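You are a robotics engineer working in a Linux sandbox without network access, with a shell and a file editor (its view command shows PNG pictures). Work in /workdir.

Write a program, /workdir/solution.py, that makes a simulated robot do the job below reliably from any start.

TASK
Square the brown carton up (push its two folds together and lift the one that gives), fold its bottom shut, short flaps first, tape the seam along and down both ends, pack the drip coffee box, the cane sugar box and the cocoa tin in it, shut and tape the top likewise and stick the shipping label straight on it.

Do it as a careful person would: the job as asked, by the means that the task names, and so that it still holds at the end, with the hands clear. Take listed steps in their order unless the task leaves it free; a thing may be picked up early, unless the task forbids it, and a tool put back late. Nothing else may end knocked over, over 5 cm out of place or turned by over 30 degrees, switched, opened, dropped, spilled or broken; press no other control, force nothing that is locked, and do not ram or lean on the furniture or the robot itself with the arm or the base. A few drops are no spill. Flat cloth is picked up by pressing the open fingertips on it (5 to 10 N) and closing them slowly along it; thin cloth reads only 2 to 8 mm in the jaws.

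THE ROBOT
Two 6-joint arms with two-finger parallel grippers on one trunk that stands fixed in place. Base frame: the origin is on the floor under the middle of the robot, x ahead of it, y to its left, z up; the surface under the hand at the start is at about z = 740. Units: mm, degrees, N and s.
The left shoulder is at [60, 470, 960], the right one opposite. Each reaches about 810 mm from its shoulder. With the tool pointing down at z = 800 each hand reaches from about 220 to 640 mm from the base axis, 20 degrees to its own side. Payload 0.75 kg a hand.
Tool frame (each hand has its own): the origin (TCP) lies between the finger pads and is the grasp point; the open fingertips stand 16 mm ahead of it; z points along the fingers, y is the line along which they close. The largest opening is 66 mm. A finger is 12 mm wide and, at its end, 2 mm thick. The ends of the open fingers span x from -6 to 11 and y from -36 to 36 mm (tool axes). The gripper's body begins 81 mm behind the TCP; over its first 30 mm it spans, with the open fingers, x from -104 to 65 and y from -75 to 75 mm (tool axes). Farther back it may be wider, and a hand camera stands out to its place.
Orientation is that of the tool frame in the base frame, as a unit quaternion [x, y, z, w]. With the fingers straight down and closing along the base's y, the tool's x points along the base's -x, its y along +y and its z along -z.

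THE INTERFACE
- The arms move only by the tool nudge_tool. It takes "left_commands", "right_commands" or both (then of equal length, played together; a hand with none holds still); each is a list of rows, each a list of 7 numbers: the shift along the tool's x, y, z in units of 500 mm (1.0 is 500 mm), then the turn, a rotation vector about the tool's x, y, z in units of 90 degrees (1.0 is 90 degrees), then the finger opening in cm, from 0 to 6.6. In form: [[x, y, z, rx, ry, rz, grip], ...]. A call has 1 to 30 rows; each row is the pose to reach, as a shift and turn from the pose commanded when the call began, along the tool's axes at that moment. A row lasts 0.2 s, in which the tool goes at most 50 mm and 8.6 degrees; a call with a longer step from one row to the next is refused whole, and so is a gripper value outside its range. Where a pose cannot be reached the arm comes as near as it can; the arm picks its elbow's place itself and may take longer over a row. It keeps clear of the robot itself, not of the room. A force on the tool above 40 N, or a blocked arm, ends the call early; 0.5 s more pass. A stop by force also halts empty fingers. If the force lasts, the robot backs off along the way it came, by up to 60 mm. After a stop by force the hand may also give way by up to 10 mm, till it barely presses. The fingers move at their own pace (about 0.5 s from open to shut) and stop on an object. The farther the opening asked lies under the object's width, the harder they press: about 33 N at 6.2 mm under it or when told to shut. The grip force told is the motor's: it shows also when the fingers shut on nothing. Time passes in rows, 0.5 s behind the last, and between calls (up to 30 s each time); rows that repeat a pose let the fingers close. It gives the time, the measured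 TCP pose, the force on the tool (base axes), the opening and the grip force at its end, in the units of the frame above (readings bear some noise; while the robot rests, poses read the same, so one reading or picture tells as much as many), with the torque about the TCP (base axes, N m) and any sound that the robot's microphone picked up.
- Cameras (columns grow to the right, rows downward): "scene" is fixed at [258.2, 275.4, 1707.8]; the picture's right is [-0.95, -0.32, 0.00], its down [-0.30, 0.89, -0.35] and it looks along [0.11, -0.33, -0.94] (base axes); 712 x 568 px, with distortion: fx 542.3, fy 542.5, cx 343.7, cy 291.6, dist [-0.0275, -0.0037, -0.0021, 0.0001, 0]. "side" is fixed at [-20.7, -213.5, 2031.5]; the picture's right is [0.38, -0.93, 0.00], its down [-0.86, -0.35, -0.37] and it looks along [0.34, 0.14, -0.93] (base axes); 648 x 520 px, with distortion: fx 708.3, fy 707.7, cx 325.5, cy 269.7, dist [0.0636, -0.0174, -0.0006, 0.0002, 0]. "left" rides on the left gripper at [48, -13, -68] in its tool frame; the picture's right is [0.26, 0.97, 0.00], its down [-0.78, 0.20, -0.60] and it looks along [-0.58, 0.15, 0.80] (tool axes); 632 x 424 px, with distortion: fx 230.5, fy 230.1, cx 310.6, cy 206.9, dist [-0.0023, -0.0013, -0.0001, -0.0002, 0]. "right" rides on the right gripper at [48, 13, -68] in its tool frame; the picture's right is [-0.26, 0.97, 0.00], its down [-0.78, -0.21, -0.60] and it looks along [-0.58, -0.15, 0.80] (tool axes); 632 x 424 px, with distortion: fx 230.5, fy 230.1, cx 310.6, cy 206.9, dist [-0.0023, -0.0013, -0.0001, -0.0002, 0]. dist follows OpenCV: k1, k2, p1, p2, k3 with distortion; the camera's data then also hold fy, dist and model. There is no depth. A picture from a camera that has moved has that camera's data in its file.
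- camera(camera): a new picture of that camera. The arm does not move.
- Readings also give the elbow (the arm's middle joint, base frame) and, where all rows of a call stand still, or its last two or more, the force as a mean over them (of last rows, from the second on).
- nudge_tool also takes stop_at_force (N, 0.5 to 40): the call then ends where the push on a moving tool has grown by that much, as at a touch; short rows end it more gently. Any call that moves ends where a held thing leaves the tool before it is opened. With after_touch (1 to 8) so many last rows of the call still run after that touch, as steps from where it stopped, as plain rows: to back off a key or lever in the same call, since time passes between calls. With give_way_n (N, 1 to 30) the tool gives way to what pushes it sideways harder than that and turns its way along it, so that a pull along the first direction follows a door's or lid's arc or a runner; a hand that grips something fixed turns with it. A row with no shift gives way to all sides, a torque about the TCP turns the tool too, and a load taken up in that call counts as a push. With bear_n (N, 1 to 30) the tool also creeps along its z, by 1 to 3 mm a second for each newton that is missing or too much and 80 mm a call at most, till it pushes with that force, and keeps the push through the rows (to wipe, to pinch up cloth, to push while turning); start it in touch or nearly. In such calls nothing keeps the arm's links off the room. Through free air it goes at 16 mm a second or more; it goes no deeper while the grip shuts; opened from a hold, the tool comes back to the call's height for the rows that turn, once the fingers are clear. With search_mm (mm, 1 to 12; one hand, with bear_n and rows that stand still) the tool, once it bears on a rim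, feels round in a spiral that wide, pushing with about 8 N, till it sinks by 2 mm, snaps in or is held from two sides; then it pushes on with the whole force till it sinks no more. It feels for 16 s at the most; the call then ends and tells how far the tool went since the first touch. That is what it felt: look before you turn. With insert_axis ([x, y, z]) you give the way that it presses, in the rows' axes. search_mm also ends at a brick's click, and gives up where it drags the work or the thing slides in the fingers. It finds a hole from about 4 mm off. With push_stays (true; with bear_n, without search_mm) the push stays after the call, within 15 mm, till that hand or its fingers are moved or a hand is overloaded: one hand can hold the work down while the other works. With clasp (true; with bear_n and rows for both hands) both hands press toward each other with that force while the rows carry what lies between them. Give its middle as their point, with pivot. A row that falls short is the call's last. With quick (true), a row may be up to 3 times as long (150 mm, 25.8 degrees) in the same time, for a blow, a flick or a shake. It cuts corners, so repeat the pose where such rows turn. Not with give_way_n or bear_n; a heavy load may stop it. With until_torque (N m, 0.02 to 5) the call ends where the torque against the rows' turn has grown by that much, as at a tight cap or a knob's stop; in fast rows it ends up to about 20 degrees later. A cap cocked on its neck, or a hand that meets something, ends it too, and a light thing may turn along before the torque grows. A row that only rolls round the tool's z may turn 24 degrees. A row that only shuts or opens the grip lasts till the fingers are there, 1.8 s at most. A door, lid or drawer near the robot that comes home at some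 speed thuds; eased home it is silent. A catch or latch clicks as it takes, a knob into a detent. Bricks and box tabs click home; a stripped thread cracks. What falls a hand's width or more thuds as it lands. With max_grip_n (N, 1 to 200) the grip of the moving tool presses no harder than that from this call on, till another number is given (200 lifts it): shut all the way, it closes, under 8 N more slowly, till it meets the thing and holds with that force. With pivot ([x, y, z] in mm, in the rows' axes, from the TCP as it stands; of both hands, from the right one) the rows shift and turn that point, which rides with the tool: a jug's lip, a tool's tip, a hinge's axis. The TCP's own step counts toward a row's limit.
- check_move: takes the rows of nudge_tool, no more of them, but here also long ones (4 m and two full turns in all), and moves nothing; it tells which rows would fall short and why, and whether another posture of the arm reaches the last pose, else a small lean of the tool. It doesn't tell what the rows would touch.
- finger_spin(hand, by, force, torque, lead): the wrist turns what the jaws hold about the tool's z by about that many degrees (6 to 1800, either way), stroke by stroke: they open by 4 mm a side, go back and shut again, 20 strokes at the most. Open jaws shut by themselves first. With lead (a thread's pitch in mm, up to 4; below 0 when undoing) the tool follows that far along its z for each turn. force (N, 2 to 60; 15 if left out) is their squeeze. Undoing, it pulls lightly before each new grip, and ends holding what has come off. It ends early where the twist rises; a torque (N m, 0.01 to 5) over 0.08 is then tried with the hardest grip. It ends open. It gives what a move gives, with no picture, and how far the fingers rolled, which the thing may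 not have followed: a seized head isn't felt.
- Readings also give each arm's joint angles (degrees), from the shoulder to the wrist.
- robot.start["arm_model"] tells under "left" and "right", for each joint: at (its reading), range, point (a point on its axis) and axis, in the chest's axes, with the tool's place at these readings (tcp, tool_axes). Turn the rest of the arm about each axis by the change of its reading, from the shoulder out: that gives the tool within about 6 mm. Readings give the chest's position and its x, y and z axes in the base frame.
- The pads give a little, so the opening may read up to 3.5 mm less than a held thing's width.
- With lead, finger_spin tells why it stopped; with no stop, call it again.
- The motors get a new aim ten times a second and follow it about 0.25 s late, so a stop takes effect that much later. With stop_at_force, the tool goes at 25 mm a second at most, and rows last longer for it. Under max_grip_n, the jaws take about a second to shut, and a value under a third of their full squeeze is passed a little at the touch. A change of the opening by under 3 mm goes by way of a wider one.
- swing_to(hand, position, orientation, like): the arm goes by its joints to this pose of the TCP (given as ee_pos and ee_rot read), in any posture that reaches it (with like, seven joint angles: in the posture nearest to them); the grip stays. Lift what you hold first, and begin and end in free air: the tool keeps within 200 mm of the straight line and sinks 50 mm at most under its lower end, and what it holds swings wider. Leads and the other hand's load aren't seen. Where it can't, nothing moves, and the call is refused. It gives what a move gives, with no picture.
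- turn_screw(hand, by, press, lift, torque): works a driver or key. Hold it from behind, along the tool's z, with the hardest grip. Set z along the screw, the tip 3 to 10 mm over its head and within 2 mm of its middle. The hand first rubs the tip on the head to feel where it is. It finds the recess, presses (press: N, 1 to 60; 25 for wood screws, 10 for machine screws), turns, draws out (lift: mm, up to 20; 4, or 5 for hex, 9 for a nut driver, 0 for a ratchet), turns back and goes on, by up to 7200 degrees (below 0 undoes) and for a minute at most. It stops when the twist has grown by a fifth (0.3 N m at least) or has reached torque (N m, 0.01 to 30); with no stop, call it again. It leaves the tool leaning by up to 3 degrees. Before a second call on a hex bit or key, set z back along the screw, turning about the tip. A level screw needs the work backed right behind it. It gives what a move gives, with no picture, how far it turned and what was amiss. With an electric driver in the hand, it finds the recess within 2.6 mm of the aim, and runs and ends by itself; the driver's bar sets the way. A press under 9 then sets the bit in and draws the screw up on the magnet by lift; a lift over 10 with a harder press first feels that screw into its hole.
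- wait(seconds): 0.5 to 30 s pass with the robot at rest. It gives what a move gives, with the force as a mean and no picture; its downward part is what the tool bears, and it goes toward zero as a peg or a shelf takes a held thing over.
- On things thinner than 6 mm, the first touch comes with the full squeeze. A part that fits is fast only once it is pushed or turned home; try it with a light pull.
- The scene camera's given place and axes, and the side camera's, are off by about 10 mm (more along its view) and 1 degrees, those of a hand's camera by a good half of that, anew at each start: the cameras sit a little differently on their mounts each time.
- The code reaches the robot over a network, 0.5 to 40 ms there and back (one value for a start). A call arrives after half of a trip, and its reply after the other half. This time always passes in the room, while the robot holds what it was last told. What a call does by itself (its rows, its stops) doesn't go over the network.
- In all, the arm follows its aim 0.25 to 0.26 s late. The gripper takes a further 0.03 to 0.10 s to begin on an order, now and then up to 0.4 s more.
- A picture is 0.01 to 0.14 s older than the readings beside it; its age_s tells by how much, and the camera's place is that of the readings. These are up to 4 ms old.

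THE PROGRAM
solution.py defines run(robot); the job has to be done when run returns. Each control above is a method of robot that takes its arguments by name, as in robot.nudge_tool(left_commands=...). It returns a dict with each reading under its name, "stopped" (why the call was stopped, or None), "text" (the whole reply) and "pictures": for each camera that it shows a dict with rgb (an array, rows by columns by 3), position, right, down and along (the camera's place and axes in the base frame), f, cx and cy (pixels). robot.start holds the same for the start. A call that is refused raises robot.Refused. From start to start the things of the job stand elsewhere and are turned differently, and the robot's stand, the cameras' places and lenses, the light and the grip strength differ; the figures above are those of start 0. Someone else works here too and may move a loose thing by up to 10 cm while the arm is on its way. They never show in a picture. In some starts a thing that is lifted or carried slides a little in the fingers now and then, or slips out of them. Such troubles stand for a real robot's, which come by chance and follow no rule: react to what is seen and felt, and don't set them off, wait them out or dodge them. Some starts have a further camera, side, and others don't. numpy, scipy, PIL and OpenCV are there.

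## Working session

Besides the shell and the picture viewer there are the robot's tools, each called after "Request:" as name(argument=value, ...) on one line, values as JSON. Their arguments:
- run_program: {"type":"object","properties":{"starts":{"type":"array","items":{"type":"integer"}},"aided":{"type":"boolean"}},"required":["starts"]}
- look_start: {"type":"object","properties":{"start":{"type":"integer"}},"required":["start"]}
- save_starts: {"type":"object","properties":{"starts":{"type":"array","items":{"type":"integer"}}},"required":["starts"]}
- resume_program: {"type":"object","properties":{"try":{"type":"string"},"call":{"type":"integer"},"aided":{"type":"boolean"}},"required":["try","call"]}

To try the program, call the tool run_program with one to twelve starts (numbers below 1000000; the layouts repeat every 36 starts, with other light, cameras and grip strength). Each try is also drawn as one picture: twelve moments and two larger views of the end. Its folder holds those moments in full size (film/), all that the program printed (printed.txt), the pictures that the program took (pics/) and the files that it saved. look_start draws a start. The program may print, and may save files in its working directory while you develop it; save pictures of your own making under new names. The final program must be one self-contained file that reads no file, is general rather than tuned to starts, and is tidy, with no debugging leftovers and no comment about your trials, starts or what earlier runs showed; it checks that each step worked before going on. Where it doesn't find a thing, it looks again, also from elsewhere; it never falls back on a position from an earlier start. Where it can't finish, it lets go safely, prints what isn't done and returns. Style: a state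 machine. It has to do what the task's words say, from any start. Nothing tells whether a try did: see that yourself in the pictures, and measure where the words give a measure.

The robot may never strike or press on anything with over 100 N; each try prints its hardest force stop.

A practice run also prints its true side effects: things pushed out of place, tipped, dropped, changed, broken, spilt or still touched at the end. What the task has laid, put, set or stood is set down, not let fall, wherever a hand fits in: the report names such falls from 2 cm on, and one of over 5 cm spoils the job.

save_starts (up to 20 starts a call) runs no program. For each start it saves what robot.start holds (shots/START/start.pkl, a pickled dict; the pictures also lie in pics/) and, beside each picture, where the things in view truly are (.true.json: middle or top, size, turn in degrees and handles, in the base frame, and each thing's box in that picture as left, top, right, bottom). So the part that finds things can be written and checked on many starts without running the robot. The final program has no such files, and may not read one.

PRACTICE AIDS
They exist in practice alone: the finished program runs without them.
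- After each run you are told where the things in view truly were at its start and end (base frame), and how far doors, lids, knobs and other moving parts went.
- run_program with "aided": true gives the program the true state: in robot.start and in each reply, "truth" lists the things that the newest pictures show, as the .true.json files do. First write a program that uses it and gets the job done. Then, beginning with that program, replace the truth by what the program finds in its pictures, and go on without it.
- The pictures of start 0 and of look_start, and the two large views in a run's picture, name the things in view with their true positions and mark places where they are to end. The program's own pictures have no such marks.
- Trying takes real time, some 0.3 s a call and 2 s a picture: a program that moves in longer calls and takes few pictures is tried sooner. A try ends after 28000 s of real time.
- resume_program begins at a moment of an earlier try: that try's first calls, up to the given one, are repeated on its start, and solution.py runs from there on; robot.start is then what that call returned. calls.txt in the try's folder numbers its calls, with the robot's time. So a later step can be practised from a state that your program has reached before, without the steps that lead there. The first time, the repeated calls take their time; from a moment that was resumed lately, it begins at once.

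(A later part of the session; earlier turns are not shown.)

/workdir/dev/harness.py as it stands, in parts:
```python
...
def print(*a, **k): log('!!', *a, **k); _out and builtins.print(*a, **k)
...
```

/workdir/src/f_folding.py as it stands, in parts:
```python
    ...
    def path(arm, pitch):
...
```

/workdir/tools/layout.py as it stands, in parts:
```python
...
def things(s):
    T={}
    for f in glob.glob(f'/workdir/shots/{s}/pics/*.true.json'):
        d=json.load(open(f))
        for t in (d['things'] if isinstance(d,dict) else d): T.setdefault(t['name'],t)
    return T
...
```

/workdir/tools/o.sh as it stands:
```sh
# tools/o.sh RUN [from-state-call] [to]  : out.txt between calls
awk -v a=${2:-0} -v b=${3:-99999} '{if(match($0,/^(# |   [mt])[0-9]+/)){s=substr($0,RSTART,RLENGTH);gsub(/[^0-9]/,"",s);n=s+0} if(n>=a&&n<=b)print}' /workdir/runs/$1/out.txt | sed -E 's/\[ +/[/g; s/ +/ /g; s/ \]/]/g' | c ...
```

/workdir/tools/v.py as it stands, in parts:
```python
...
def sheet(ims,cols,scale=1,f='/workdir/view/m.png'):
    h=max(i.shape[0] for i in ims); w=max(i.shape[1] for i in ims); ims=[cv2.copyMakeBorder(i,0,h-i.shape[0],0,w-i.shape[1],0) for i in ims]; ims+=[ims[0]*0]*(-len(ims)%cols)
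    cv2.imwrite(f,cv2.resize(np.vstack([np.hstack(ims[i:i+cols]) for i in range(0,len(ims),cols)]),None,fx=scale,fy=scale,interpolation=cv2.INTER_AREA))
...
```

```bash
cd /workdir && cat src/c_vision.py src/d_shapes.py
```

```text
# ------------------------------------------------------------------------------------------------ vision

# Colours in the plane of log(R/G), log(B/G): the range of hue and the least strength.
COLOURS = {"card": (-70, -38, 0.2), "yellow": (-100, -69, 0.3), "red": (-24, 20, 0.25),
           "teal": (160, 203, 0.2)}
CAMERA_SLACK = vec(1.5, 1.5, 1.5, .2, .2, .2)
LOOSE_CAMERA_SLACK = vec(10, 10, 10, 2, 2, 2)
MOUNT_SPREAD = vec(5, 5, 5, .4, .4, .4)
ARM_SPREAD = vec(.7, .7, .5, 1.6, 1.3, 2.2, .4, .4, .4, .2, .2, .2)   # joint offsets, and what is left of the mount

# colour: what it is seen by; hulls(x): its convex parts for the unknowns x (place, heading and maybe more);
# spread: how far each unknown may be from the guess; period: the turn after which it looks the same.
Shape = namedtuple("Shape", "colour hulls spread period")
Sighting = namedtuple("Sighting", "shape x quality nudges")


class Picture:
    """An undistorted picture, split into brightness, hue and colour strength, with its camera's pose."""

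    def __init__(self, shot, p, R, slack):
        self.p, self.R, self.slack = p, R, slack
        self.focal, self.centre = vec(shot["f"], shot.get("fy", shot["f"])), vec(shot["cx"], shot["cy"])
        lens = np.array([[self.focal[0], 0, self.centre[0]], [0, self.focal[1], self.centre[1]], [0, 0, 1]])
        rgb = cv2.undistort(np.asarray(shot["rgb"]), lens, vec(*shot.get("dist", [0] * 5)))
        self.rgb = cv2.GaussianBlur(rgb.astype("f4"), (0, 0), 0.7) + 4
        self.value = self.rgb.max(2)
        chroma = np.log(self.rgb[..., ::2] / self.rgb[..., 1:2])
        grey = (self.value > 80) & (self.value < 250) & (np.linalg.norm(chroma - (-.04, .01), axis=2) < .2)
        self.grey = np.median(self.value[grey]) if grey.sum() > 500 else 160
        if grey.sum() > 500:
            chroma -= np.median(chroma[grey], axis=0)
        self.hue = np.degrees(np.arctan2(chroma[..., 1], chroma[..., 0]))
        self.strength = np.hypot(chroma[..., 0], chroma[..., 1])
        self.plain = (self.value > .5 * self.grey) & (self.strength < .2)
        self.found = {}

    def remounted(self, tool_axes, mount):
        self.p, self.R = self.p + tool_axes @ mount[:3], turn(tool_axes @ mount[3:]) @ self.R
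        return self

    def project(self, points, nudge=None):
        """Pixels of points; nudge shifts and turns the camera."""
        p, R = (self.p, self.R) if nudge is None else (self.p + nudge[:3], turn(nudge[3:]) @ self.R)
        local = (points - p) @ R
        return local[:, :2] / np.maximum(local[:, 2:], 15) * self.focal + self.centre

    def on_plane(self, pixel, z):
        ray = self.R @ vec(*((pixel - self.centre) / self.focal), 1)
        return self.p + ray * (z - self.p[2]) / min(ray[2], -0.05)

    def sample(self, mask, points, nudge=None):
        """The mask's values at points; those outside the picture read False."""
        column, row = self.project(points, nudge).round().astype(int).T
        inside = (row >= 0) & (row < mask.shape[0]) & (column >= 0) & (column < mask.shape[1])
        return inside & mask[row * inside, column * inside].astype(bool)

    def mask(self, colour):
        if colour in ("light", "white"):
            return self.plain & (self.value > min(248, self.grey * (.8 if colour == "light" else 1.15)))
        low, high, least = COLOURS[colour]
        return ((self.hue - low) % 360 < high - low) & (self.strength > least) & (self.value > 28)

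    def blobs(self, colour):
        """The outer contours of a colour's patches, the largest first."""
        if colour not in self.found:
            mask = cv2.morphologyEx(self.mask(colour).astype("u1"), cv2.MORPH_CLOSE, np.ones((3, 3), "u1"))
            contours, nesting = cv2.findContours(mask, cv2.RETR_CCOMP, cv2.CHAIN_APPROX_NONE)
            outer = [c[:, 0] for k, c in enumerate(contours) if nesting[0, k, 3] < 0 and cv2.contourArea(c) > 60]
            self.found[colour] = sorted(outer, key=cv2.contourArea, reverse=True)
        return self.found[colour]

    def filled(self, polygons):
        image = np.zeros(self.value.shape, "u1")
        for polygon in polygons:
            cv2.fillPoly(image, [np.clip(polygon, -9999, 9999).round().astype("i4")], 1)
        return image.astype(bool)

    def silhouette(self, hulls, nudge=None):
        return [cv2.convexHull(self.project(hull, nudge).astype("f4"))[:, 0] for hull in hulls]

    def edges(self, blobs, colour, convex):
        """Sub-pixel points on the blobs' contours, and whether each is sure to be the thing's own edge."""
        points = np.vstack(blobs).astype(float)
        tangents = np.vstack([np.roll(blob, 3, 0) - np.roll(blob, -3, 0) for blob in blobs])
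        keep = (points > 3).all(1) & (points < vec(*self.value.shape[::-1]) - 4).all(1) & tangents.any(1)
        if convex:
            keep &= edge_distance(points, [points])[0] > -1.5
        keep = np.flatnonzero(keep)
        keep = keep[::max(1, len(keep) // 250)]
        if not len(keep):
            return np.zeros((0, 2)), np.zeros(0, bool)
        normals = tangents[keep, ::-1] * (1, -1) / np.linalg.norm(tangents[keep], axis=1)[:, None]
        offsets = np.arange(-3, 4.1, 0.5)
        probes = (points[keep, None] + normals[:, None] * offsets[:, None]).astype("f4")
        profile = cv2.remap(self.rgb, probes[..., 0], probes[..., 1], cv2.INTER_LINEAR, None, cv2.BORDER_REPLICATE)
        beyond = profile[:, -1]
        change = beyond - profile[:, 0]
        share = ((beyond[:, None] - profile) * change[:, None]).sum(2) / np.maximum((change ** 2).sum(1), 1)[:, None]
        depth = offsets[0] - 0.25 + 0.5 * np.clip(share, 0, 1).sum(1)
        column, row = np.clip(probes[:, -1].round().astype(int), 0, np.array(self.value.shape[::-1]) - 1).T
        sharp = np.ptp(np.log(beyond / profile[:, 0]), axis=1) > 0.12      # not a colour that fades into a highlight
        own = self.plain[row, column] & sharp | (colour in ("light", "white"))
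        return points[keep] + normals * depth[:, None], own


def edge_distance(points, corner_sets):
    """Signed distances of points from a union of convex hulls, with the two corners and the normal of the edge
    that each belongs to (the corners are numbered through all the sets)."""
    best, first = np.full(len(points), np.inf), 0
    ends, normals = np.zeros((len(points), 2), int), np.zeros((len(points), 2))
    for corners in corner_sets:
        ring = cv2.convexHull(corners.astype("f4"), returnPoints=False)[:, 0]
        pairs = np.column_stack([ring, np.roll(ring, -1)])
        sides = corners[pairs[:, 1]] - corners[ring]
        outward = sides[:, ::-1] * (1, -1) / np.maximum(np.hypot(*sides.T), 1e-6)[:, None]
        distances = points @ outward.T - (corners[ring] * outward).sum(1)
        side, distance = distances.argmax(1), distances.max(1)
        nearer = distance < best
        best[nearer], ends[nearer], normals[nearer] = distance[nearer], first + pairs[side[nearer]], outward[side[nearer]]
        first += len(corners)
    return best, ends, normals


def blobs_on(picture, shape, x):
    """The patches of the shape's colour that touch its silhouette; of a convex shape only those mostly within it."""
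    hulls = shape.hulls(x)
    expected = picture.filled(picture.silhouette(hulls))
    return [blob for blob in picture.blobs(shape.colour)
            if (picture.filled([blob]) & expected).sum() > (.3 if len(hulls) == 1 else .1) * cv2.contourArea(blob)]


def fit(shape, guess, pictures, camera_covariance=None):
    """Adjust a shape's unknowns, and slightly the cameras' poses, till its outline lies on the patches' edges."""
    count, n = len(pictures), len(guess)
    sizes = [len(hull) for hull in shape.hulls(guess)]
    if camera_covariance is None:
        camera_covariance = np.diag(np.concatenate([picture.slack for picture in pictures]) ** 2)
    prior = np.diag(np.r_[shape.spread ** -2.0, np.zeros(6 * count)])
    prior[n:, n:] = np.linalg.inv(camera_covariance)
    start = np.r_[guess, np.zeros(6 * count)]
    state, evidence = start.copy(), {}
    for sweep, scale in enumerate((20, 20, 14, 10, 7, 5, 4, 3, 2, 1.5, 1.2, 1, 1, 1)):
        corners = np.vstack(shape.hulls(state[:n]))
        varied = [np.vstack(shape.hulls(state[:n] + step)) for step in 0.1 * np.eye(n)]
        normal, gradient, agreeing = prior.copy(), prior @ (state - start), []
        for k, picture in enumerate(pictures):
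            if sweep in (0, 5) and (blobs := blobs_on(picture, shape, state[:n])):
                evidence[k] = picture.edges(blobs, shape.colour, len(sizes) == 1)
            if k not in evidence or len(evidence[k][0]) < 10:
                agreeing.append(0)
                continue
            points, own = evidence[k]
            columns = np.r_[:n, n + 6 * k:n + 6 * k + 6]
            nudge = state[columns[n:]]
            pixels = picture.project(corners, nudge)
            slopes = (np.array([picture.project(c, nudge) for c in varied]
                               + [picture.project(corners, nudge + step) for step in 0.1 * np.eye(6)]) - pixels) / 0.1
            error, ends, normals = edge_distance(points, np.split(pixels, np.cumsum(sizes)[:-1]))
            sides = pixels[ends[:, 1]] - pixels[ends[:, 0]]
            t = np.clip(((points - pixels[ends[:, 0]]) * sides).sum(1) / ((sides ** 2).sum(1) + 1e-9), 0, 1)[:, None]
            jacobian = -((slopes[:, ends[:, 0]] * (1 - t) + slopes[:, ends[:, 1]] * t) * normals).sum(2).T
            counts = own | (error > -max(1.5, scale / 3))
            weights = counts / (scale ** 2 + error ** 2) / 2
            normal[np.ix_(columns, columns)] += jacobian.T @ (jacobian * weights[:, None])
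            gradient[columns] += jacobian.T @ (error * weights)
            agreeing.append((abs(error) < 2).sum() / max(counts.sum(), 20))
        state -= np.linalg.solve(normal, gradient)
    nudges = state[n:].reshape(count, 6)
    quality = min(min(agreement, coverage(picture, shape, state[:n], nudge))
                  for picture, nudge, agreement in zip(pictures, nudges, agreeing))
    return Sighting(shape, state[:n], quality, nudges)


def best_of(sightings):
    return max(sightings, key=lambda sighting: sighting.quality)


def coverage(picture, shape, x, nudge):
    """The share of a silhouette that has the shape's colour; what is dark or coloured otherwise may hide some."""
    polygons = picture.silhouette(shape.hulls(x), nudge)
    expected, blobs = picture.filled(polygons), blobs_on(picture, shape, x)
    if len(polygons) == 1 and blobs:
        blobs = [cv2.convexHull(np.vstack(blobs))[:, 0]]
    seen = picture.filled(blobs)
    whole = max(expected.sum(), cv2.contourArea(polygons[0]), 1)
    shown = (expected & seen).sum()
    return min(shown / max((expected & (seen | picture.plain)).sum(), 1), 1.6 * shown / whole)


def find(shape, expected, pictures, within, check=None):
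    """The best sighting of a shape within some distance of where it is expected: there, or at a patch of its colour."""
    def guesses():
        yield expected
        hulls, picture = shape.hulls(expected), pictures[0]
        middle = hulls[0].mean(0)
        for blob in picture.blobs(shape.colour)[:12]:
            shift = (picture.on_plane((blob.min(0) + blob.max(0)) / 2, middle[2]) - middle)[:2]
            guess = np.r_[expected[:2] + shift, expected[2:]]
            main, whole = map(cv2.contourArea, picture.silhouette([hulls[0] + vec(*shift, 0),
                                                                   np.vstack(hulls) + vec(*shift, 0)]))
            if norm(shift) < within + 60 and .15 * main < cv2.contourArea(blob) < 2.2 * whole:
                for extra in range(0, shape.period, 45):
                    yield guess + extra * np.eye(len(guess))[2]

    best = Sighting(shape, expected, 0, None)
    for guess in guesses():
        sighting = fit(shape, guess, pictures)
        if (sighting.quality > best.quality and norm(sighting.x[:2] - expected[:2]) < within
                and (check is None or check(sighting.x, pictures[0]))):
            best = sighting
        if best.quality > 0.88:
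            break
    best.x[2] = expected[2] + wrap(best.x[2] - expected[2], shape.period)
    return best


# ------------------------------------------------------------------------------------------------ shapes

# The carton: half its length and width to the middle of the walls and to their outside; from its middle to the
# creases of the short and the long flaps; a flap's length; the height of its middle on its flaps and on its bottom.
HALF_LENGTH, HALF_WIDTH, OUTER_LENGTH, OUTER_WIDTH = 106.8, 76.7, 108.5, 78.5
SHORT_CREASE, LONG_CREASE, FLAP = 46.5, 50.3, 76.5
ON_FLAPS, ON_BOTTOM = TABLE + 126.5, TABLE + 52.5
LABEL_HEIGHT = TABLE + 75

Good = namedtuple("Good", "colour size")
COFFEE, SUGAR, TIN = "drip coffee box", "cane sugar box", "cocoa tin"
GOODS = {COFFEE: Good("teal", (105, 52, 42)), SUGAR: Good("yellow", (108, 42, 30)), TIN: Good("red", (54, 54, 40))}


def cuboid(*ranges):
    return np.array(list(itertools.product(*ranges)), float)


def cylinder(x, y, radius, heights):
    return np.array([(x + radius * c, y + radius * s, z) for c, s in map(cos_sin, range(0, 360, 18)) for z in heights])


def rigid(colour, parts, z, period):
    return Shape(colour, lambda x: [Frame(*x, z).place(part) for part in parts], vec(100, 100, 60), period)


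FLAT_CARTON = rigid("card", [
    cuboid((-181, 181), (-50, 50), (.5, 10)),
    cuboid((-177, -33), (-123, 123), (5, 10)), cuboid((-27, 177), (-126.5, 126.5), (8, 12)),
    cuboid((-177, 27), (-126.5, 126.5), (0, 4)), cuboid((33, 177), (-123, 123), (2, 6))], TABLE, 180)
LABEL = [cuboid((-50, 50), (-32, 32), (0,))]

# The tape gun, from its roller: x runs from the handle to the roller, z along the roller.
GUN_HANDLE = vec(-230.5, 33.2, 0)
GUN_RED = [cuboid((-64.5, 64.5), (-10.3, 10.3), (-14, 14)) + GUN_HANDLE, cylinder(-106, 60, 38, (25.3,))]
GUN_HEIGHT = TABLE + 29
LYING_GUN = rigid("red", [part - GUN_HANDLE for part in GUN_RED], GUN_HEIGHT, 360)


def lying_tube(x):
    """The opened carton on its front wall: place and heading of that wall, and the angle of the short walls."""
    co, si = cos_sin(x[3])
    ring = [(u * (105 + 3.5 * si) + 150 * co * up, (4 + 153 * si) * up) for u in (-1, 1) for up in (0, 1)]
    return [Frame(*x[:3], TABLE).place(np.array([(u, v, z) for u, z in ring for v in (-125, 125)]))]


TUBE = Shape("card", lying_tube, vec(100, 100, 60, 30), 180)


def standing_carton(on_flaps):
    """The standing carton. Unknowns: place, heading, skew, and how far each upper flap leans in (short ones at -u
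    and +u, long ones at -v and +v); standing on its flaps, how far those lean in."""
    unit_flap = cuboid((-1, 1), (0, FLAP), (-1.75, 1.75))
    body = cuboid((-OUTER_LENGTH, OUTER_LENGTH), (-OUTER_WIDTH, OUTER_WIDTH), (-48.4 if on_flaps else -52.5, 48.4))
    creases = [(-X, HALF_LENGTH, SHORT_CREASE, 72), (X, HALF_LENGTH, SHORT_CREASE, 72),
               (-Y, HALF_WIDTH, LONG_CREASE, 102), (Y, HALF_WIDTH, LONG_CREASE, 102)]

    def hulls(x):
        parts = [body]
        for k, angle in enumerate(x[4:]):
            out, distance, height, half = creases[k % 4]
            up, (co, si) = (Z if k < 4 else -Z), cos_sin(angle)
            axes = np.array([half * (LEVEL - abs(out)), up * co - out * si, out * co + up * si])
            parts.append(out * distance + up * height + unit_flap @ axes)
        frame = Frame(*x[:3], ON_FLAPS if on_flaps else ON_BOTTOM)
        frame.v = toward(x[2] + 90 + x[3])
        return [frame.place(part) for part in parts]

    return Shape("card", hulls, np.r_[100, 100, 60, 4, [25] * 4, [2] * 4 * on_flaps], 180)


def good_shape(name, size, floor=TABLE):
    length, width, height = size
    if name != TIN:
        hull = cuboid((-length / 2, length / 2), (-width / 2, width / 2), (0, height))
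    elif length == width:
        hull = cylinder(0, 0, width / 2, (0, height))
    else:
        hull = cylinder(0, height / 2, height / 2, (-width / 2, width / 2))[:, [0, 2, 1]]
    return rigid(GOODS[name].colour, [hull], floor, 1 if length == width else 180)


# Where the tape is to lie, from the middle of the carton's top: up the +u end, along the seam and down the other end.
TAPE_SPOTS = np.array([(OUTER_LENGTH, 0, z) for z in (-40, -25, -12)] + [(u, 0, 0) for u in np.linspace(95, -95, 9)]
                      + [(-OUTER_LENGTH, 0, z) for z in (-12, -25, -40)])
TAPE_CONTRAST = 0.075


def tape_contrast(picture, top, nudge):
    """How much each of the tape's spots differs from the card to both sides of it; -1 where it is not in view."""
    normals = np.where(TAPE_SPOTS[:, 2:] < 0, np.sign(TAPE_SPOTS[:, :1]) * top.u, Z)
    rays = picture.p - top.place(TAPE_SPOTS)
    seen = (rays * normals).sum(1) > 0.22 * np.linalg.norm(rays, axis=1)
    card = picture.mask("card")
    colours = []
    for v in (-46, -11, 11, 46):
        points = top.place(TAPE_SPOTS + v * Y)
        pixels = picture.project(points, nudge).astype("f4")[None]
        colours.append(np.log(cv2.remap(picture.rgb, pixels, None, cv2.INTER_LINEAR)[0] + 1))
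        seen &= picture.sample(card if abs(v) > 20 else picture.value > 40, points, nudge)
    change = (colours[1] + colours[2] - colours[0] - colours[3]) / 2
    return np.where(seen, np.linalg.norm(change - 0.6 * change.mean(1, keepdims=True), axis=1), -1)


def on_feeder(x, picture):
    """Whether the dark top of the feeder shows on three sides of a label."""
    around = np.array([(u, v, 0) for u in (-10, 10, 30, 50, 70) for v in (-45, 45)] + [(70, 0, 0), (70, 20, 0), (70, -20, 0)])
    ahead = Frame(x[0], x[1], wrap(x[2], 180), LABEL_HEIGHT)
    return picture.sample(picture.value < .75 * picture.grey, ahead.place(around)).mean() > .8


def held_gun(hand, grip, spread):
    """The gun's handle and hub in the hand. Unknowns: how far the gun has slid along and across the fingers, and how
    far it has turned about their closing line and about the tool's axis."""
    def hulls(x):
        p, R = shifted_grip(grip, x)
        return [hand.p + (part - p) @ R @ hand.R.T for part in GUN_RED]

    return Shape("red", hulls, spread, 360)


def shifted_grip(grip, x):
    p, R = grip
    return p + R @ vec(x[0], 0, x[1]), R @ turn(vec(0, x[2], x[3]))
```

```bash
cd /workdir && W=150 tools/o.sh 058_start28 40 125 | head -120
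```

```text
# 43 survey t=51 real=91
 find [46] teal q 0.90 [405.9 216.7 6.4] 0.1s
 find [46] teal q 0.74 [402.9 216.8 7.8] 0.1s
 = drip coffee box [405.9 216.7] err [2.9 -4.3] -1
 find [46] yellow q 0.98 [576.6 6.1 14.7] 0.1s
 find [46] yellow q 0.94 [571.2 10.8 15.] 0.0s
 = cane sugar box [576.6 6.1] err [3.6 -5.9] -1
 find [46] red q 0.88 [416.7 -49.2 -0.2] 0.1s
 find [46] red q 0.91 [406.8 -38. -72.6] 0.1s
 = cocoa tin [416.7 -49.2] err [1.7 -3.2] -0
 find [46] white q 0.97 [547.2 146.8 4.1] 0.1s
 find [46] light q 0.95 [547.7 146.8 3.8] 0.1s
 = label [547.2 146.8] err [-4.8 -1.2] 0.1
 find [52] red q 0.93 [455.6 -660.9 13.7] 0.1s
 = gun [687.4 -638.4] err [-2.2 -5.7] -0.3
# 52 clear_table t=59 real=108
 enter 52 left room 14 option [0] [42 13 106 -16 51 58]
 m54 l [406 216 816] e[0 0 0] F[-3 3 0] g66 
 find [56] teal q 0.93 [404.8 217.1 6.7] 0.0s
 find [56] teal q 0.82 [404.7 214.2 6.7] 0.1s
 = drip coffee box [404.8 217.1] err [1.8 -3.9] -0
 m57 l [405 217 792] e[0 0 0] F[1 0 2] g66 
 m58 l [405 217 767] e[0 0 -1] F[0 0 2] g66 
 m59 l [405 218 767] e[0 1 -1] F[-1 0 3] g50 
 m60 l [339 290 872] e[-1 0 -1] F[2 -4 -2] g50 
 m61 l [339 291 852] e[-1 1 -1] F[-4 1 -1] g50 
 m62 l [339 293 768] e[-1 3 0] F[1 0 1] g50 
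 m63 l [339 293 767] e[-1 3 -1] F[0 -1 2] g62 
 m64 l [340 290 872] e[0 0 -1] F[4 -2 -1] g66 
 find [66] teal q 0.87 [337.9 291.5 0.8] 0.2s
 find [66] teal q 0.70 [315. 288.3 0.1] 0.2s
 = drip coffee box [337.9 291.5] err [0.9 -3.5] -0
# 66 clear_table t=81 real=145
 enter 66 left room 11 option [10] [56 33 86 0 14 0]
 m68 l [415 -50 815] e[-1 -1 1] F[-4 5 1] g66 
 find [70] red q 0.99 [414.4 -50. 0.2] 0.0s
 find [70] red q 0.50 [411.1 -42. -26.3] 0.2s
 = cocoa tin [414.4 -50.] err [-0.6 -4.] 0
 m71 l [414 -49 788] e[0 1 -2] F[1 -1 1] g66 
 m72 l [413 -48 763] e[-2 2 -3] F[-3 5 2] g66 
 m73 l [413 -50 764] e[-1 0 -2] F[0 1 1] g54 
 m74 l [457 293 870] e[-3 3 -1] F[3 -1 -2] g54 
 m75 l [458 291 850] e[-2 1 -1] F[1 -1 1] g54 
 m76 l [459 291 765] e[-1 1 -1] F[-2 0 1] g54 
 m77 l [459 291 764] e[-1 1 -2] F[-1 0 2] g64 
 m78 l [461 290 871] e[1 0 0] F[-1 -1 -3] g64 
 find [80] red q 0.82 [458.6 289. 0.2] 0.1s
 find [80] red q 0.69 [451.3 288.3 -87.9] 0.2s
 = cocoa tin [458.6 289.] err [0.6 -6.] 0
# 80 clear_table t=104 real=182
 enter 82 right room 8 option [4] [42 47 74 -51 -5 49]
 m84 r [572 11 782] e[-4 5 2] F[-3 -3 3] g0 
 m85 r [472 11 780] e[-4 2 0] F[3 3 -4] g0 
 m86 r [474 10 860] e[-3 1 2] F[3 4 -3] g0 
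 find [90] yellow q 0.99 [574.3 7. 16.] 0.1s
 find [90] yellow q 0.82 [565.6 12. 17.1] 0.1s
 = cane sugar box [574.3 7.] err [1.3 -5.] 0
# 90 clear_table t=123 real=208
 enter 91 right room 8 option [4] [42 47 75 -49 -5 47]
 m94 r [571 9 780] e[-4 2 0] F[-3 -4 2] g0 
 m95 r [469 12 777] e[-5 1 -3] F[2 2 -4] g0 
 m96 r [470 13 859] e[-4 2 1] F[3 4 -3] g0 
 find [100] yellow q 0.99 [574.4 5.8 16.5] 0.1s
 find [100] yellow q 0.83 [565.9 10.8 17.4] 0.1s
 = cane sugar box [574.4 5.8] err [1.4 -5.2] -1
# 100 clear_table t=141 real=233
 enter 101 right room 8 option [4] [42 46 75 -48 -5 46]
 m104 r [571 8 780] e[-4 2 0] F[-3 -4 2] g0 
 m105 r [468 12 780] e[-6 3 0] F[2 2 -4] g0 
 m106 r [469 12 858] e[-6 2 0] F[3 4 -3] g0 
 find [110] yellow q 0.98 [574.5 5.9 16.6] 0.1s
 find [110] yellow q 0.84 [565.5 10.9 17.6] 0.1s
 = cane sugar box [574.5 5.9] err [1.5 -5.1] -0
# 110 clear_table t=160 real=257
 enter 111 right room 8 option [4] [42 46 75 -48 -5 46]
 m114 r [572 8 781] e[-2 2 1] F[-3 -4 2] g0 
 m115 r [470 11 780] e[-5 2 0] F[2 3 -4] g0 
 m116 r [471 11 858] e[-3 2 0] F[3 4 -2] g0 
 find [120] yellow q 0.99 [574.5 5.7 16.5] 0.0s
 find [120] yellow q 0.85 [565.5 10.6 17.4] 0.1s
 = cane sugar box [574.5 5.7] err [1.5 -5.3] -0
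!! Not done: squaring the carton, shutting the bottom, taping the bottom, packing the drip coffee box, packing the cane sugar box, packing the cocoa t
# 121 end t=181 real=281
```

```bash
cd /workdir && W=130 tools/o.sh 058_start9 43 90 | grep -v " find " | head -60; W=130 tools/o.sh 058_start5 43 110 | grep -v " find " | head -70
```

```text
# 47 survey t=56 real=100
 = drip coffee box [384.5 140.1] err [-5.5 2.1] -1
 = cane sugar box [380.2 302.3] err [2.2 3.3] -2
 = cocoa tin [570.3 54.3] err [-5.7 0.3] 0
 = label [574.7 174.4] err [-10.3 0.4] -0.6
 = gun [656.1 -523.3] err [-5.8 -0.6] -0.2
# 56 clear_table t=66 real=116
 enter 56 left room 14 option [0] [52 20 95 -17 58 69]
 m58 l [387 143 817] e[2 3 1] F[-3 3 1] g66 
 = drip coffee box [385.9 139.1] err [-4.1 1.1] -1
 m61 l [388 141 792] e[2 2 0] F[1 -1 2] g66 
 m62 l [387 141 768] e[1 2 0] F[0 -1 1] g66 
 m63 l [387 142 767] e[1 3 -1] F[1 0 4] g50 
 m64 l [519 392 871] e[-1 2 -2] F[-5 1 -1] g50 
 m65 l [519 390 852] e[-1 0 -1] F[-5 2 0] g50 
 m66 l [520 392 768] e[0 2 0] F[0 0 4] g50 
 m67 l [520 392 767] e[0 2 -1] F[1 0 1] g62 
 m68 l [519 390 873] e[-1 0 0] F[5 -1 -2] g66 
 = drip coffee box [519. 391.] err [-4. -1.] -0
# 70 clear_table t=88 real=156
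 enter 70 left room 1 option [5] [39 45 57 0 46 0]
 m72 l [567 49 813] e[-3 -5 -1] F[-8 7 1] g66 
 = cocoa tin [574.3 54.1] err [-1.7 0.1] -0
 m75 l [576 54 790] e[1 0 0] F[-7 6 0] g66 
 m76 l [576 51 777] e[2 -3 11] F[-6 3 10] g66 
!! clear_table: a finger has landed on the good
 m77 l [568 61 877] e[0 1 -3] F[0 -1 -3] g66 
# 80 clear_table t=106 real=184
 enter 80 left room -1 option [5] [39 45 55 0 47 0]
 m83 l [572 50 815] e[-3 -4 1] F[-8 7 0] g66 
 = cocoa tin [574. 54.] err [-2. -0.] 0
 m86 l [571 51 790] e[-3 -3 0] F[2 0 1] g66 
 m87 l [572 49 774] e[-2 -5 8] F[-7 3 9] g66 
!! clear_table: a finger has landed on the good
 m88 l [563 55 879] e[-5 -4 0] F[0 0 -3] g66 
# 90 clear_table t=123 real=209
 enter 90 left room -1 option [5] [39 45 56 0 47 0]
# 48 survey t=58 real=107
 = drip coffee box [415.5 278.8] err [0.5 3.8] -1
 = cane sugar box [420.2 146.3] err [-0.8 2.3] -1
 = cocoa tin [579.4 -53.] err [-3.6 4.] -0
 = label [552.3 185.8] err [-6.7 3.8] -0.8
 = gun [680.3 -460.6] err [4.3 2.8] -0.2
# 57 clear_table t=67 real=124
 enter 57 left room 14 option [0] [47 23 93 -15 53 53]
 m59 l [422 147 804] e[2 1 0] F[-4 3 1] g66 
 = cane sugar box [418.1 147.7] err [-2.9 3.7] -0
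 m62 l [419 151 780] e[1 3 0] F[1 0 0] g62 
 m63 l [420 150 755] e[2 2 -1] F[1 0 1] g62 
 m64 l [420 150 755] e[2 2 -1] F[1 1 4] g41 
 m65 l [339 391 860] e[-1 1 -1] F[3 -2 -2] g41 
 m66 l [339 391 840] e[-1 1 -1] F[-4 1 0] g41 
 m67 l [338 391 756] e[-2 1 0] F[1 0 1] g41 
 m68 l [339 392 755] e[-1 2 -1] F[1 0 1] g52 
 m69 l [338 389 860] e[-2 -1 -1] F[3 1 0] g66 
 = cane sugar box [338.8 392.3] err [-3.2 3.3] -1
# 71 clear_table t=90 real=164
 enter 72 right room 10 option [4] [37 40 86 -33 -9 30]
 m74 r [576 -49 790] e[-4 4 0] F[-4 -3 3] g0 
 MOVED 75 cocoa tin [583. -57. 760.] -> [574. -12. 767.]
 m75 r [531 42 790] e[-6 4 0] F[5 4 -4] g0 
 m76 r [532 42 867] e[-5 4 -1] F[1 1 -2] g0 
 = cocoa tin [574.6 -9.1] err [0.6 2.9] 0
# 80 clear_table t=108 real=192
 enter 80 left room 10 option [3] [43 46 64 0 18 0]
 m82 l [572 -9 801] e[-3 0 -3] F[-4 5 1] g0 
 MOVED 83 cocoa tin [574. -12. 767.] -> [516. -4. 760.]
 m83 l [499 61 803] e[-2 2 -1] F[3 -2 -3] g0 
 m84 l [500 59 883] e[-1 0 1] F[0 0 -3] g0 
 m86 l [433 117 930] e[0 0 4] F[0 0 -2] g66 
 = cocoa tin [510.1 3.1] err [-5.9 7.1] 0
# 88 clear_table t=124 real=214
 enter 88 left room 9 option [19] [55 37 83 98 -30 -80]
 m91 l [510 3 829] e[0 0 1] F[-3 4 1] g66 
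 = cocoa tin [516.2 2.] err [0.2 6.] 0
 m93 l [510 2 829] e[0 -1 1] F[-4 4 1] g66 
!! clear_table: a place is out of the left arm's reach
# 95 clear_table t=135 real=231
 enter 95 left room 3 option [16] [58 43 75 104 -41 -81]
 m98 l [517 -1 815] e[0 -3 1] F[-4 5 1] g66 
 = cocoa tin [515.9 2.] err [-0.1 6.] 0
 m101 l [517 -2 796] e[1 -4 6] F[0 0 1] g66 
 m102 l [516 -1 770] e[0 -3 4] F[-2 3 2] g66 
 m103 l [517 0 770] e[1 -2 4] F[0 1 3] g52 
 m104 l [460 391 869] e[0 1 -2] F[4 -2 -2] g52 
 m105 l [459 392 850] e[-1 2 -1] F[0 -1 1] g52 
 m106 l [462 392 771] e[2 2 5] F[-5 0 10] g52 
 m107 l [463 392 771] e[3 2 5] F[0 1 0] g64 
 m108 l [460 392 871] e[0 2 0] F[0 0 -2] g64 
 = cocoa tin [461.2 390.3] err [-3.8 2.3] -0
```

```bash
cd /workdir && cat tools/v.py | head -90; ls runs/058_start9 | head -30; ls runs/058_start9/film
```

```text
import json,glob,pickle,sys,time,os
from PIL import Image
for f in sorted(glob.glob('/workdir/src/[a-h]_*.py')): exec(open(f).read())
np.set_printoptions(precision=1,suppress=True,linewidth=170)
sys.path.insert(0,'/workdir/tools'); from layout import things
def shot(f):
    d=json.load(open(f.replace('.png','.json'))); d['rgb']=np.array(Image.open(f).convert('RGB')); return d
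def pic(f,slack=LOOSE_CAMERA_SLACK):
    d=shot(f); u,_,vt=np.linalg.svd(np.column_stack([d['right'],d['down'],d['along']])); return Picture(d,vec(*d['position']),u@vt,slack)
def draw(p,shape,s,k=0,col=(0,255,0),im=None):
    im=np.clip(p.rgb-4,0,255).astype('u1')[...,::-1].copy() if im is None else im
    for q in p.silhouette(shape.hulls(s.x),None if s.nudges is None else s.nudges[k]): cv2.polylines(im,[(np.clip(q,-2000,2000)*16).round().astype('i4')],True,col,1,cv2.LINE_AA,4)
    return im
def sheet(ims,cols,scale=1,f='/workdir/view/m.png'):
    h=max(i.shape[0] for i in ims); w=max(i.shape[1] for i in ims); ims=[cv2.copyMakeBorder(i,0,h-i.shape[0],0,w-i.shape[1],0) for i in ims]; ims+=[ims[0]*0]*(-len(ims)%cols)
    cv2.imwrite(f,cv2.resize(np.vstack([np.hstack(ims[i:i+cols]) for i in range(0,len(ims),cols)]),None,fx=scale,fy=scale,interpolation=cv2.INTER_AREA))
def runpic(run,n):
    L,P=pickle.load(open(f'/workdir/runs/{run}/log.pkl','rb')); P={k:(p,R) for k,p,R in P}; ns=[k for k,name,_ in L if name=='camera']
    f=sorted(glob.glob(f'/workdir/runs/{run}/pics/*.png'),key=lambda f:int(os.path.basename(f).split('_')[0]))[ns.index(n)-len(ns)]
    p=Picture(shot(f),*P[n],CAMERA_SLACK); p.n=n; return p
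def truth(run,n):
    T={}
    for k,_,r in pickle.load(open(f'/workdir/runs/{run}/log.pkl','rb'))[0]:
        t=r.get('truth') or []; t=t['things'] if isinstance(t,dict) else t
        if k<=n: T.update({x['name']:x for x in t})
    return T
def runhands(run,n):
    """Hands with the calibration and the readings of call n"""
    L=pickle.load(open(f'/workdir/runs/{run}/log.pkl','rb'))[0]; r={}
    for k,_,x in L:
        if k<=n: r.update(x)
    h=Hands(type('R',(),dict(start=r))); f=sorted(glob.glob(f'/workdir/runs/{run}/state_*.pkl'),key=os.path.getmtime)[-1]
    for a,b in zip(h.arms,pickle.load(open(f,'rb'))[0][2]['hands'][1]): a.zero,a.mount=b[2]['zero'],b[2]['mount']
    return h
calls.txt
film
film.png
grips.pkl
log.pkl
out.txt
pics
printed.txt
see_0005.jpg
see_0009.jpg
see_0012.jpg
see_0016.jpg
see_0020.jpg
see_0024.jpg
see_0029.jpg
see_0032.jpg
see_0036.jpg
see_0040.jpg
see_0044.jpg
see_0047.jpg
see_0050.jpg
see_0056.jpg
see_0060.jpg
see_0070.jpg
see_0074.jpg
see_0085.jpg
see_0095.jpg
see_0105.jpg
solution.py
state_0.pkl
00_0s.png
01_12s.png
02_29s.png
03_40s.png
04_50s.png
05_57s.png
06_76s.png
07_87s.png
08_102s.png
09_117s.png
10_146s.png
11_156s.png
```

```bash
cd /workdir && python3 -c "
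exec(open('tools/v.py').read())
ims=[cv2.imread(f) for f in ['runs/058_start9/see_0074.jpg','runs/058_start9/film/08_102s.png','runs/058_start28/see_0090.jpg','runs/058_start28/film/'+sorted(os.listdir('runs/058_start28/film'))[8]]]
sheet(ims,2,1)
"; cat tools/layout.py | head -30; python3 - <<'E'
import sys; sys.path.insert(0,'/workdir/tools')
from layout import things
for s in range(36):
    T=things(s)
    print(s,' | '.join(f"{n.split()[0][:5]} {T[n][0]:.0f},{T[n][1]:.0f},{T[n][2]:.0f}" if isinstance(T[n],(list,tuple)) else str(T[n])[:80] for n in T)) if s<1 else None
E
```

```text
import json,glob,numpy as np,cv2,math
def things(s):
    T={}
    for f in glob.glob(f'/workdir/shots/{s}/pics/*.true.json'):
        d=json.load(open(f))
        for t in (d['things'] if isinstance(d,dict) else d): T.setdefault(t['name'],t)
    return T
if __name__=='__main__':
    k=.24; W,H=int(1300*k),int(700*k); im=np.full((H*6,W*6,3),255,np.uint8)
    for s in range(36):
        T=things(s); o=np.array([(s%6)*W,(s//6)*H])
        px=lambda p:(o+np.array([(550-p[1])*k,(830-p[0])*k])).astype(int)
        def rect(c,yaw,a,b,col,th=1):
            u=np.array([math.cos(math.radians(yaw)),math.sin(math.radians(yaw))]); v=np.array([-u[1],u[0]]); c=np.array(c[:2])
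            cv2.polylines(im,[np.array([px(c+u*i*a/2+v*j*b/2) for i,j in((-1,-1),(1,-1),(1,1),(-1,1))])],True,col,th); return u
        cv2.rectangle(im,tuple(o),tuple(o+[W,H]),(200,200,200))
        for x in(200,400,600): cv2.line(im,tuple(px((x,550))),tuple(px((x,-750))),(230,230,230))
        for y in(-400,-200,0,200): cv2.line(im,tuple(px((130,y))),tuple(px((830,y))),(230,230,230) if y else (160,160,160))
        w=T['brown carton inside']; yaw=w['yaw']; u=np.array([math.cos(math.radians(yaw)),math.sin(math.radians(yaw))]); c=np.array(w['top'][:2])+44*np.array([-u[1],u[0]])
        rect(c+75*u,yaw,360,251,(40,110,170),2)
        for n,col in(('drip coffee box',(130,130,0)),('cane sugar box',(0,190,220)),('cocoa tin',(0,0,220)),('label feeder',(0,0,0)),('red tape gun',(0,0,160))):
            if n in T: t=T[n]; rect(t['centre'],t['yaw'],*t['size'][:2],col,2)
        for n,t in T.items():
            if 'carton' not in n and n not in('drip coffee box','cane sugar box','cocoa tin','label feeder','red tape gun','shipping label') and 'size' in t and 'centre' in t: rect(t['centre'],t['yaw'],*t['size'][:2],(0,160,0))
        cv2.putText(im,str(s),tuple(o+[3,14]),0,.5,(0,0,0))
    cv2.imwrite('/workdir/view/m.png',im)
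0 {'name': 'brown carton', 'centre': [401.0, -126.0, 742.0], 'size': [210.0, 101.0 | {'name': 'drip coffee box', 'centre': [382.0, 290.0, 761.0], 'size': [105.0, 52. | {'name': 'brown carton inside', 'top': [357.0, -127.0, 818.0], 'size': [198.0, 1 | {'name': 'cane sugar box', 'centre': [322.0, 65.0, 755.0], 'size': [108.0, 42.0, | {'name': 'cocoa tin', 'centre': [432.0, 86.0, 760.0], 'size': [54.0, 54.0, 40.0] | {'name': 'shipping label', 'centre': [509.0, 271.0, 815.0], 'size': [64.0, 100.0 | {'name': 'label feeder', 'centre': [541.0, 265.0, 777.0], 'size': [120.0, 118.0, | {'name': 'brown carton back wall', 'centre': [404.0, -276.0, 751.0], 'moves': 't | {'name': 'brown carton left wall', 'centre': [401.0, -96.0, 748.0], 'moves': 'tu | {'name': 'brown carton front bottom flap', 'centre': [313.0, -127.0, 742.0], 'ha | {'name': 'brown carton back bottom flap', 'centre': [316.0, -277.0, 751.0], 'han | {'name': 'brown carton left bottom flap', 'centre': [316.0, -97.0, 748.0], 'hand | {'name': 'brown carton front top flap', 'centre': [490.0, -124.0, 742.0], 'handl | {'name': 'brown carton left top flap', 'centre': [486.0, -94.0, 748.0], 'handles | {'name': 'brown carton back top flap', 'centre': [493.0, -274.0, 751.0], 'handle | {'name': 'red tape gun', 'centre': [450.0, -536.0, 769.0], 'size': [307.0, 125.0
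```

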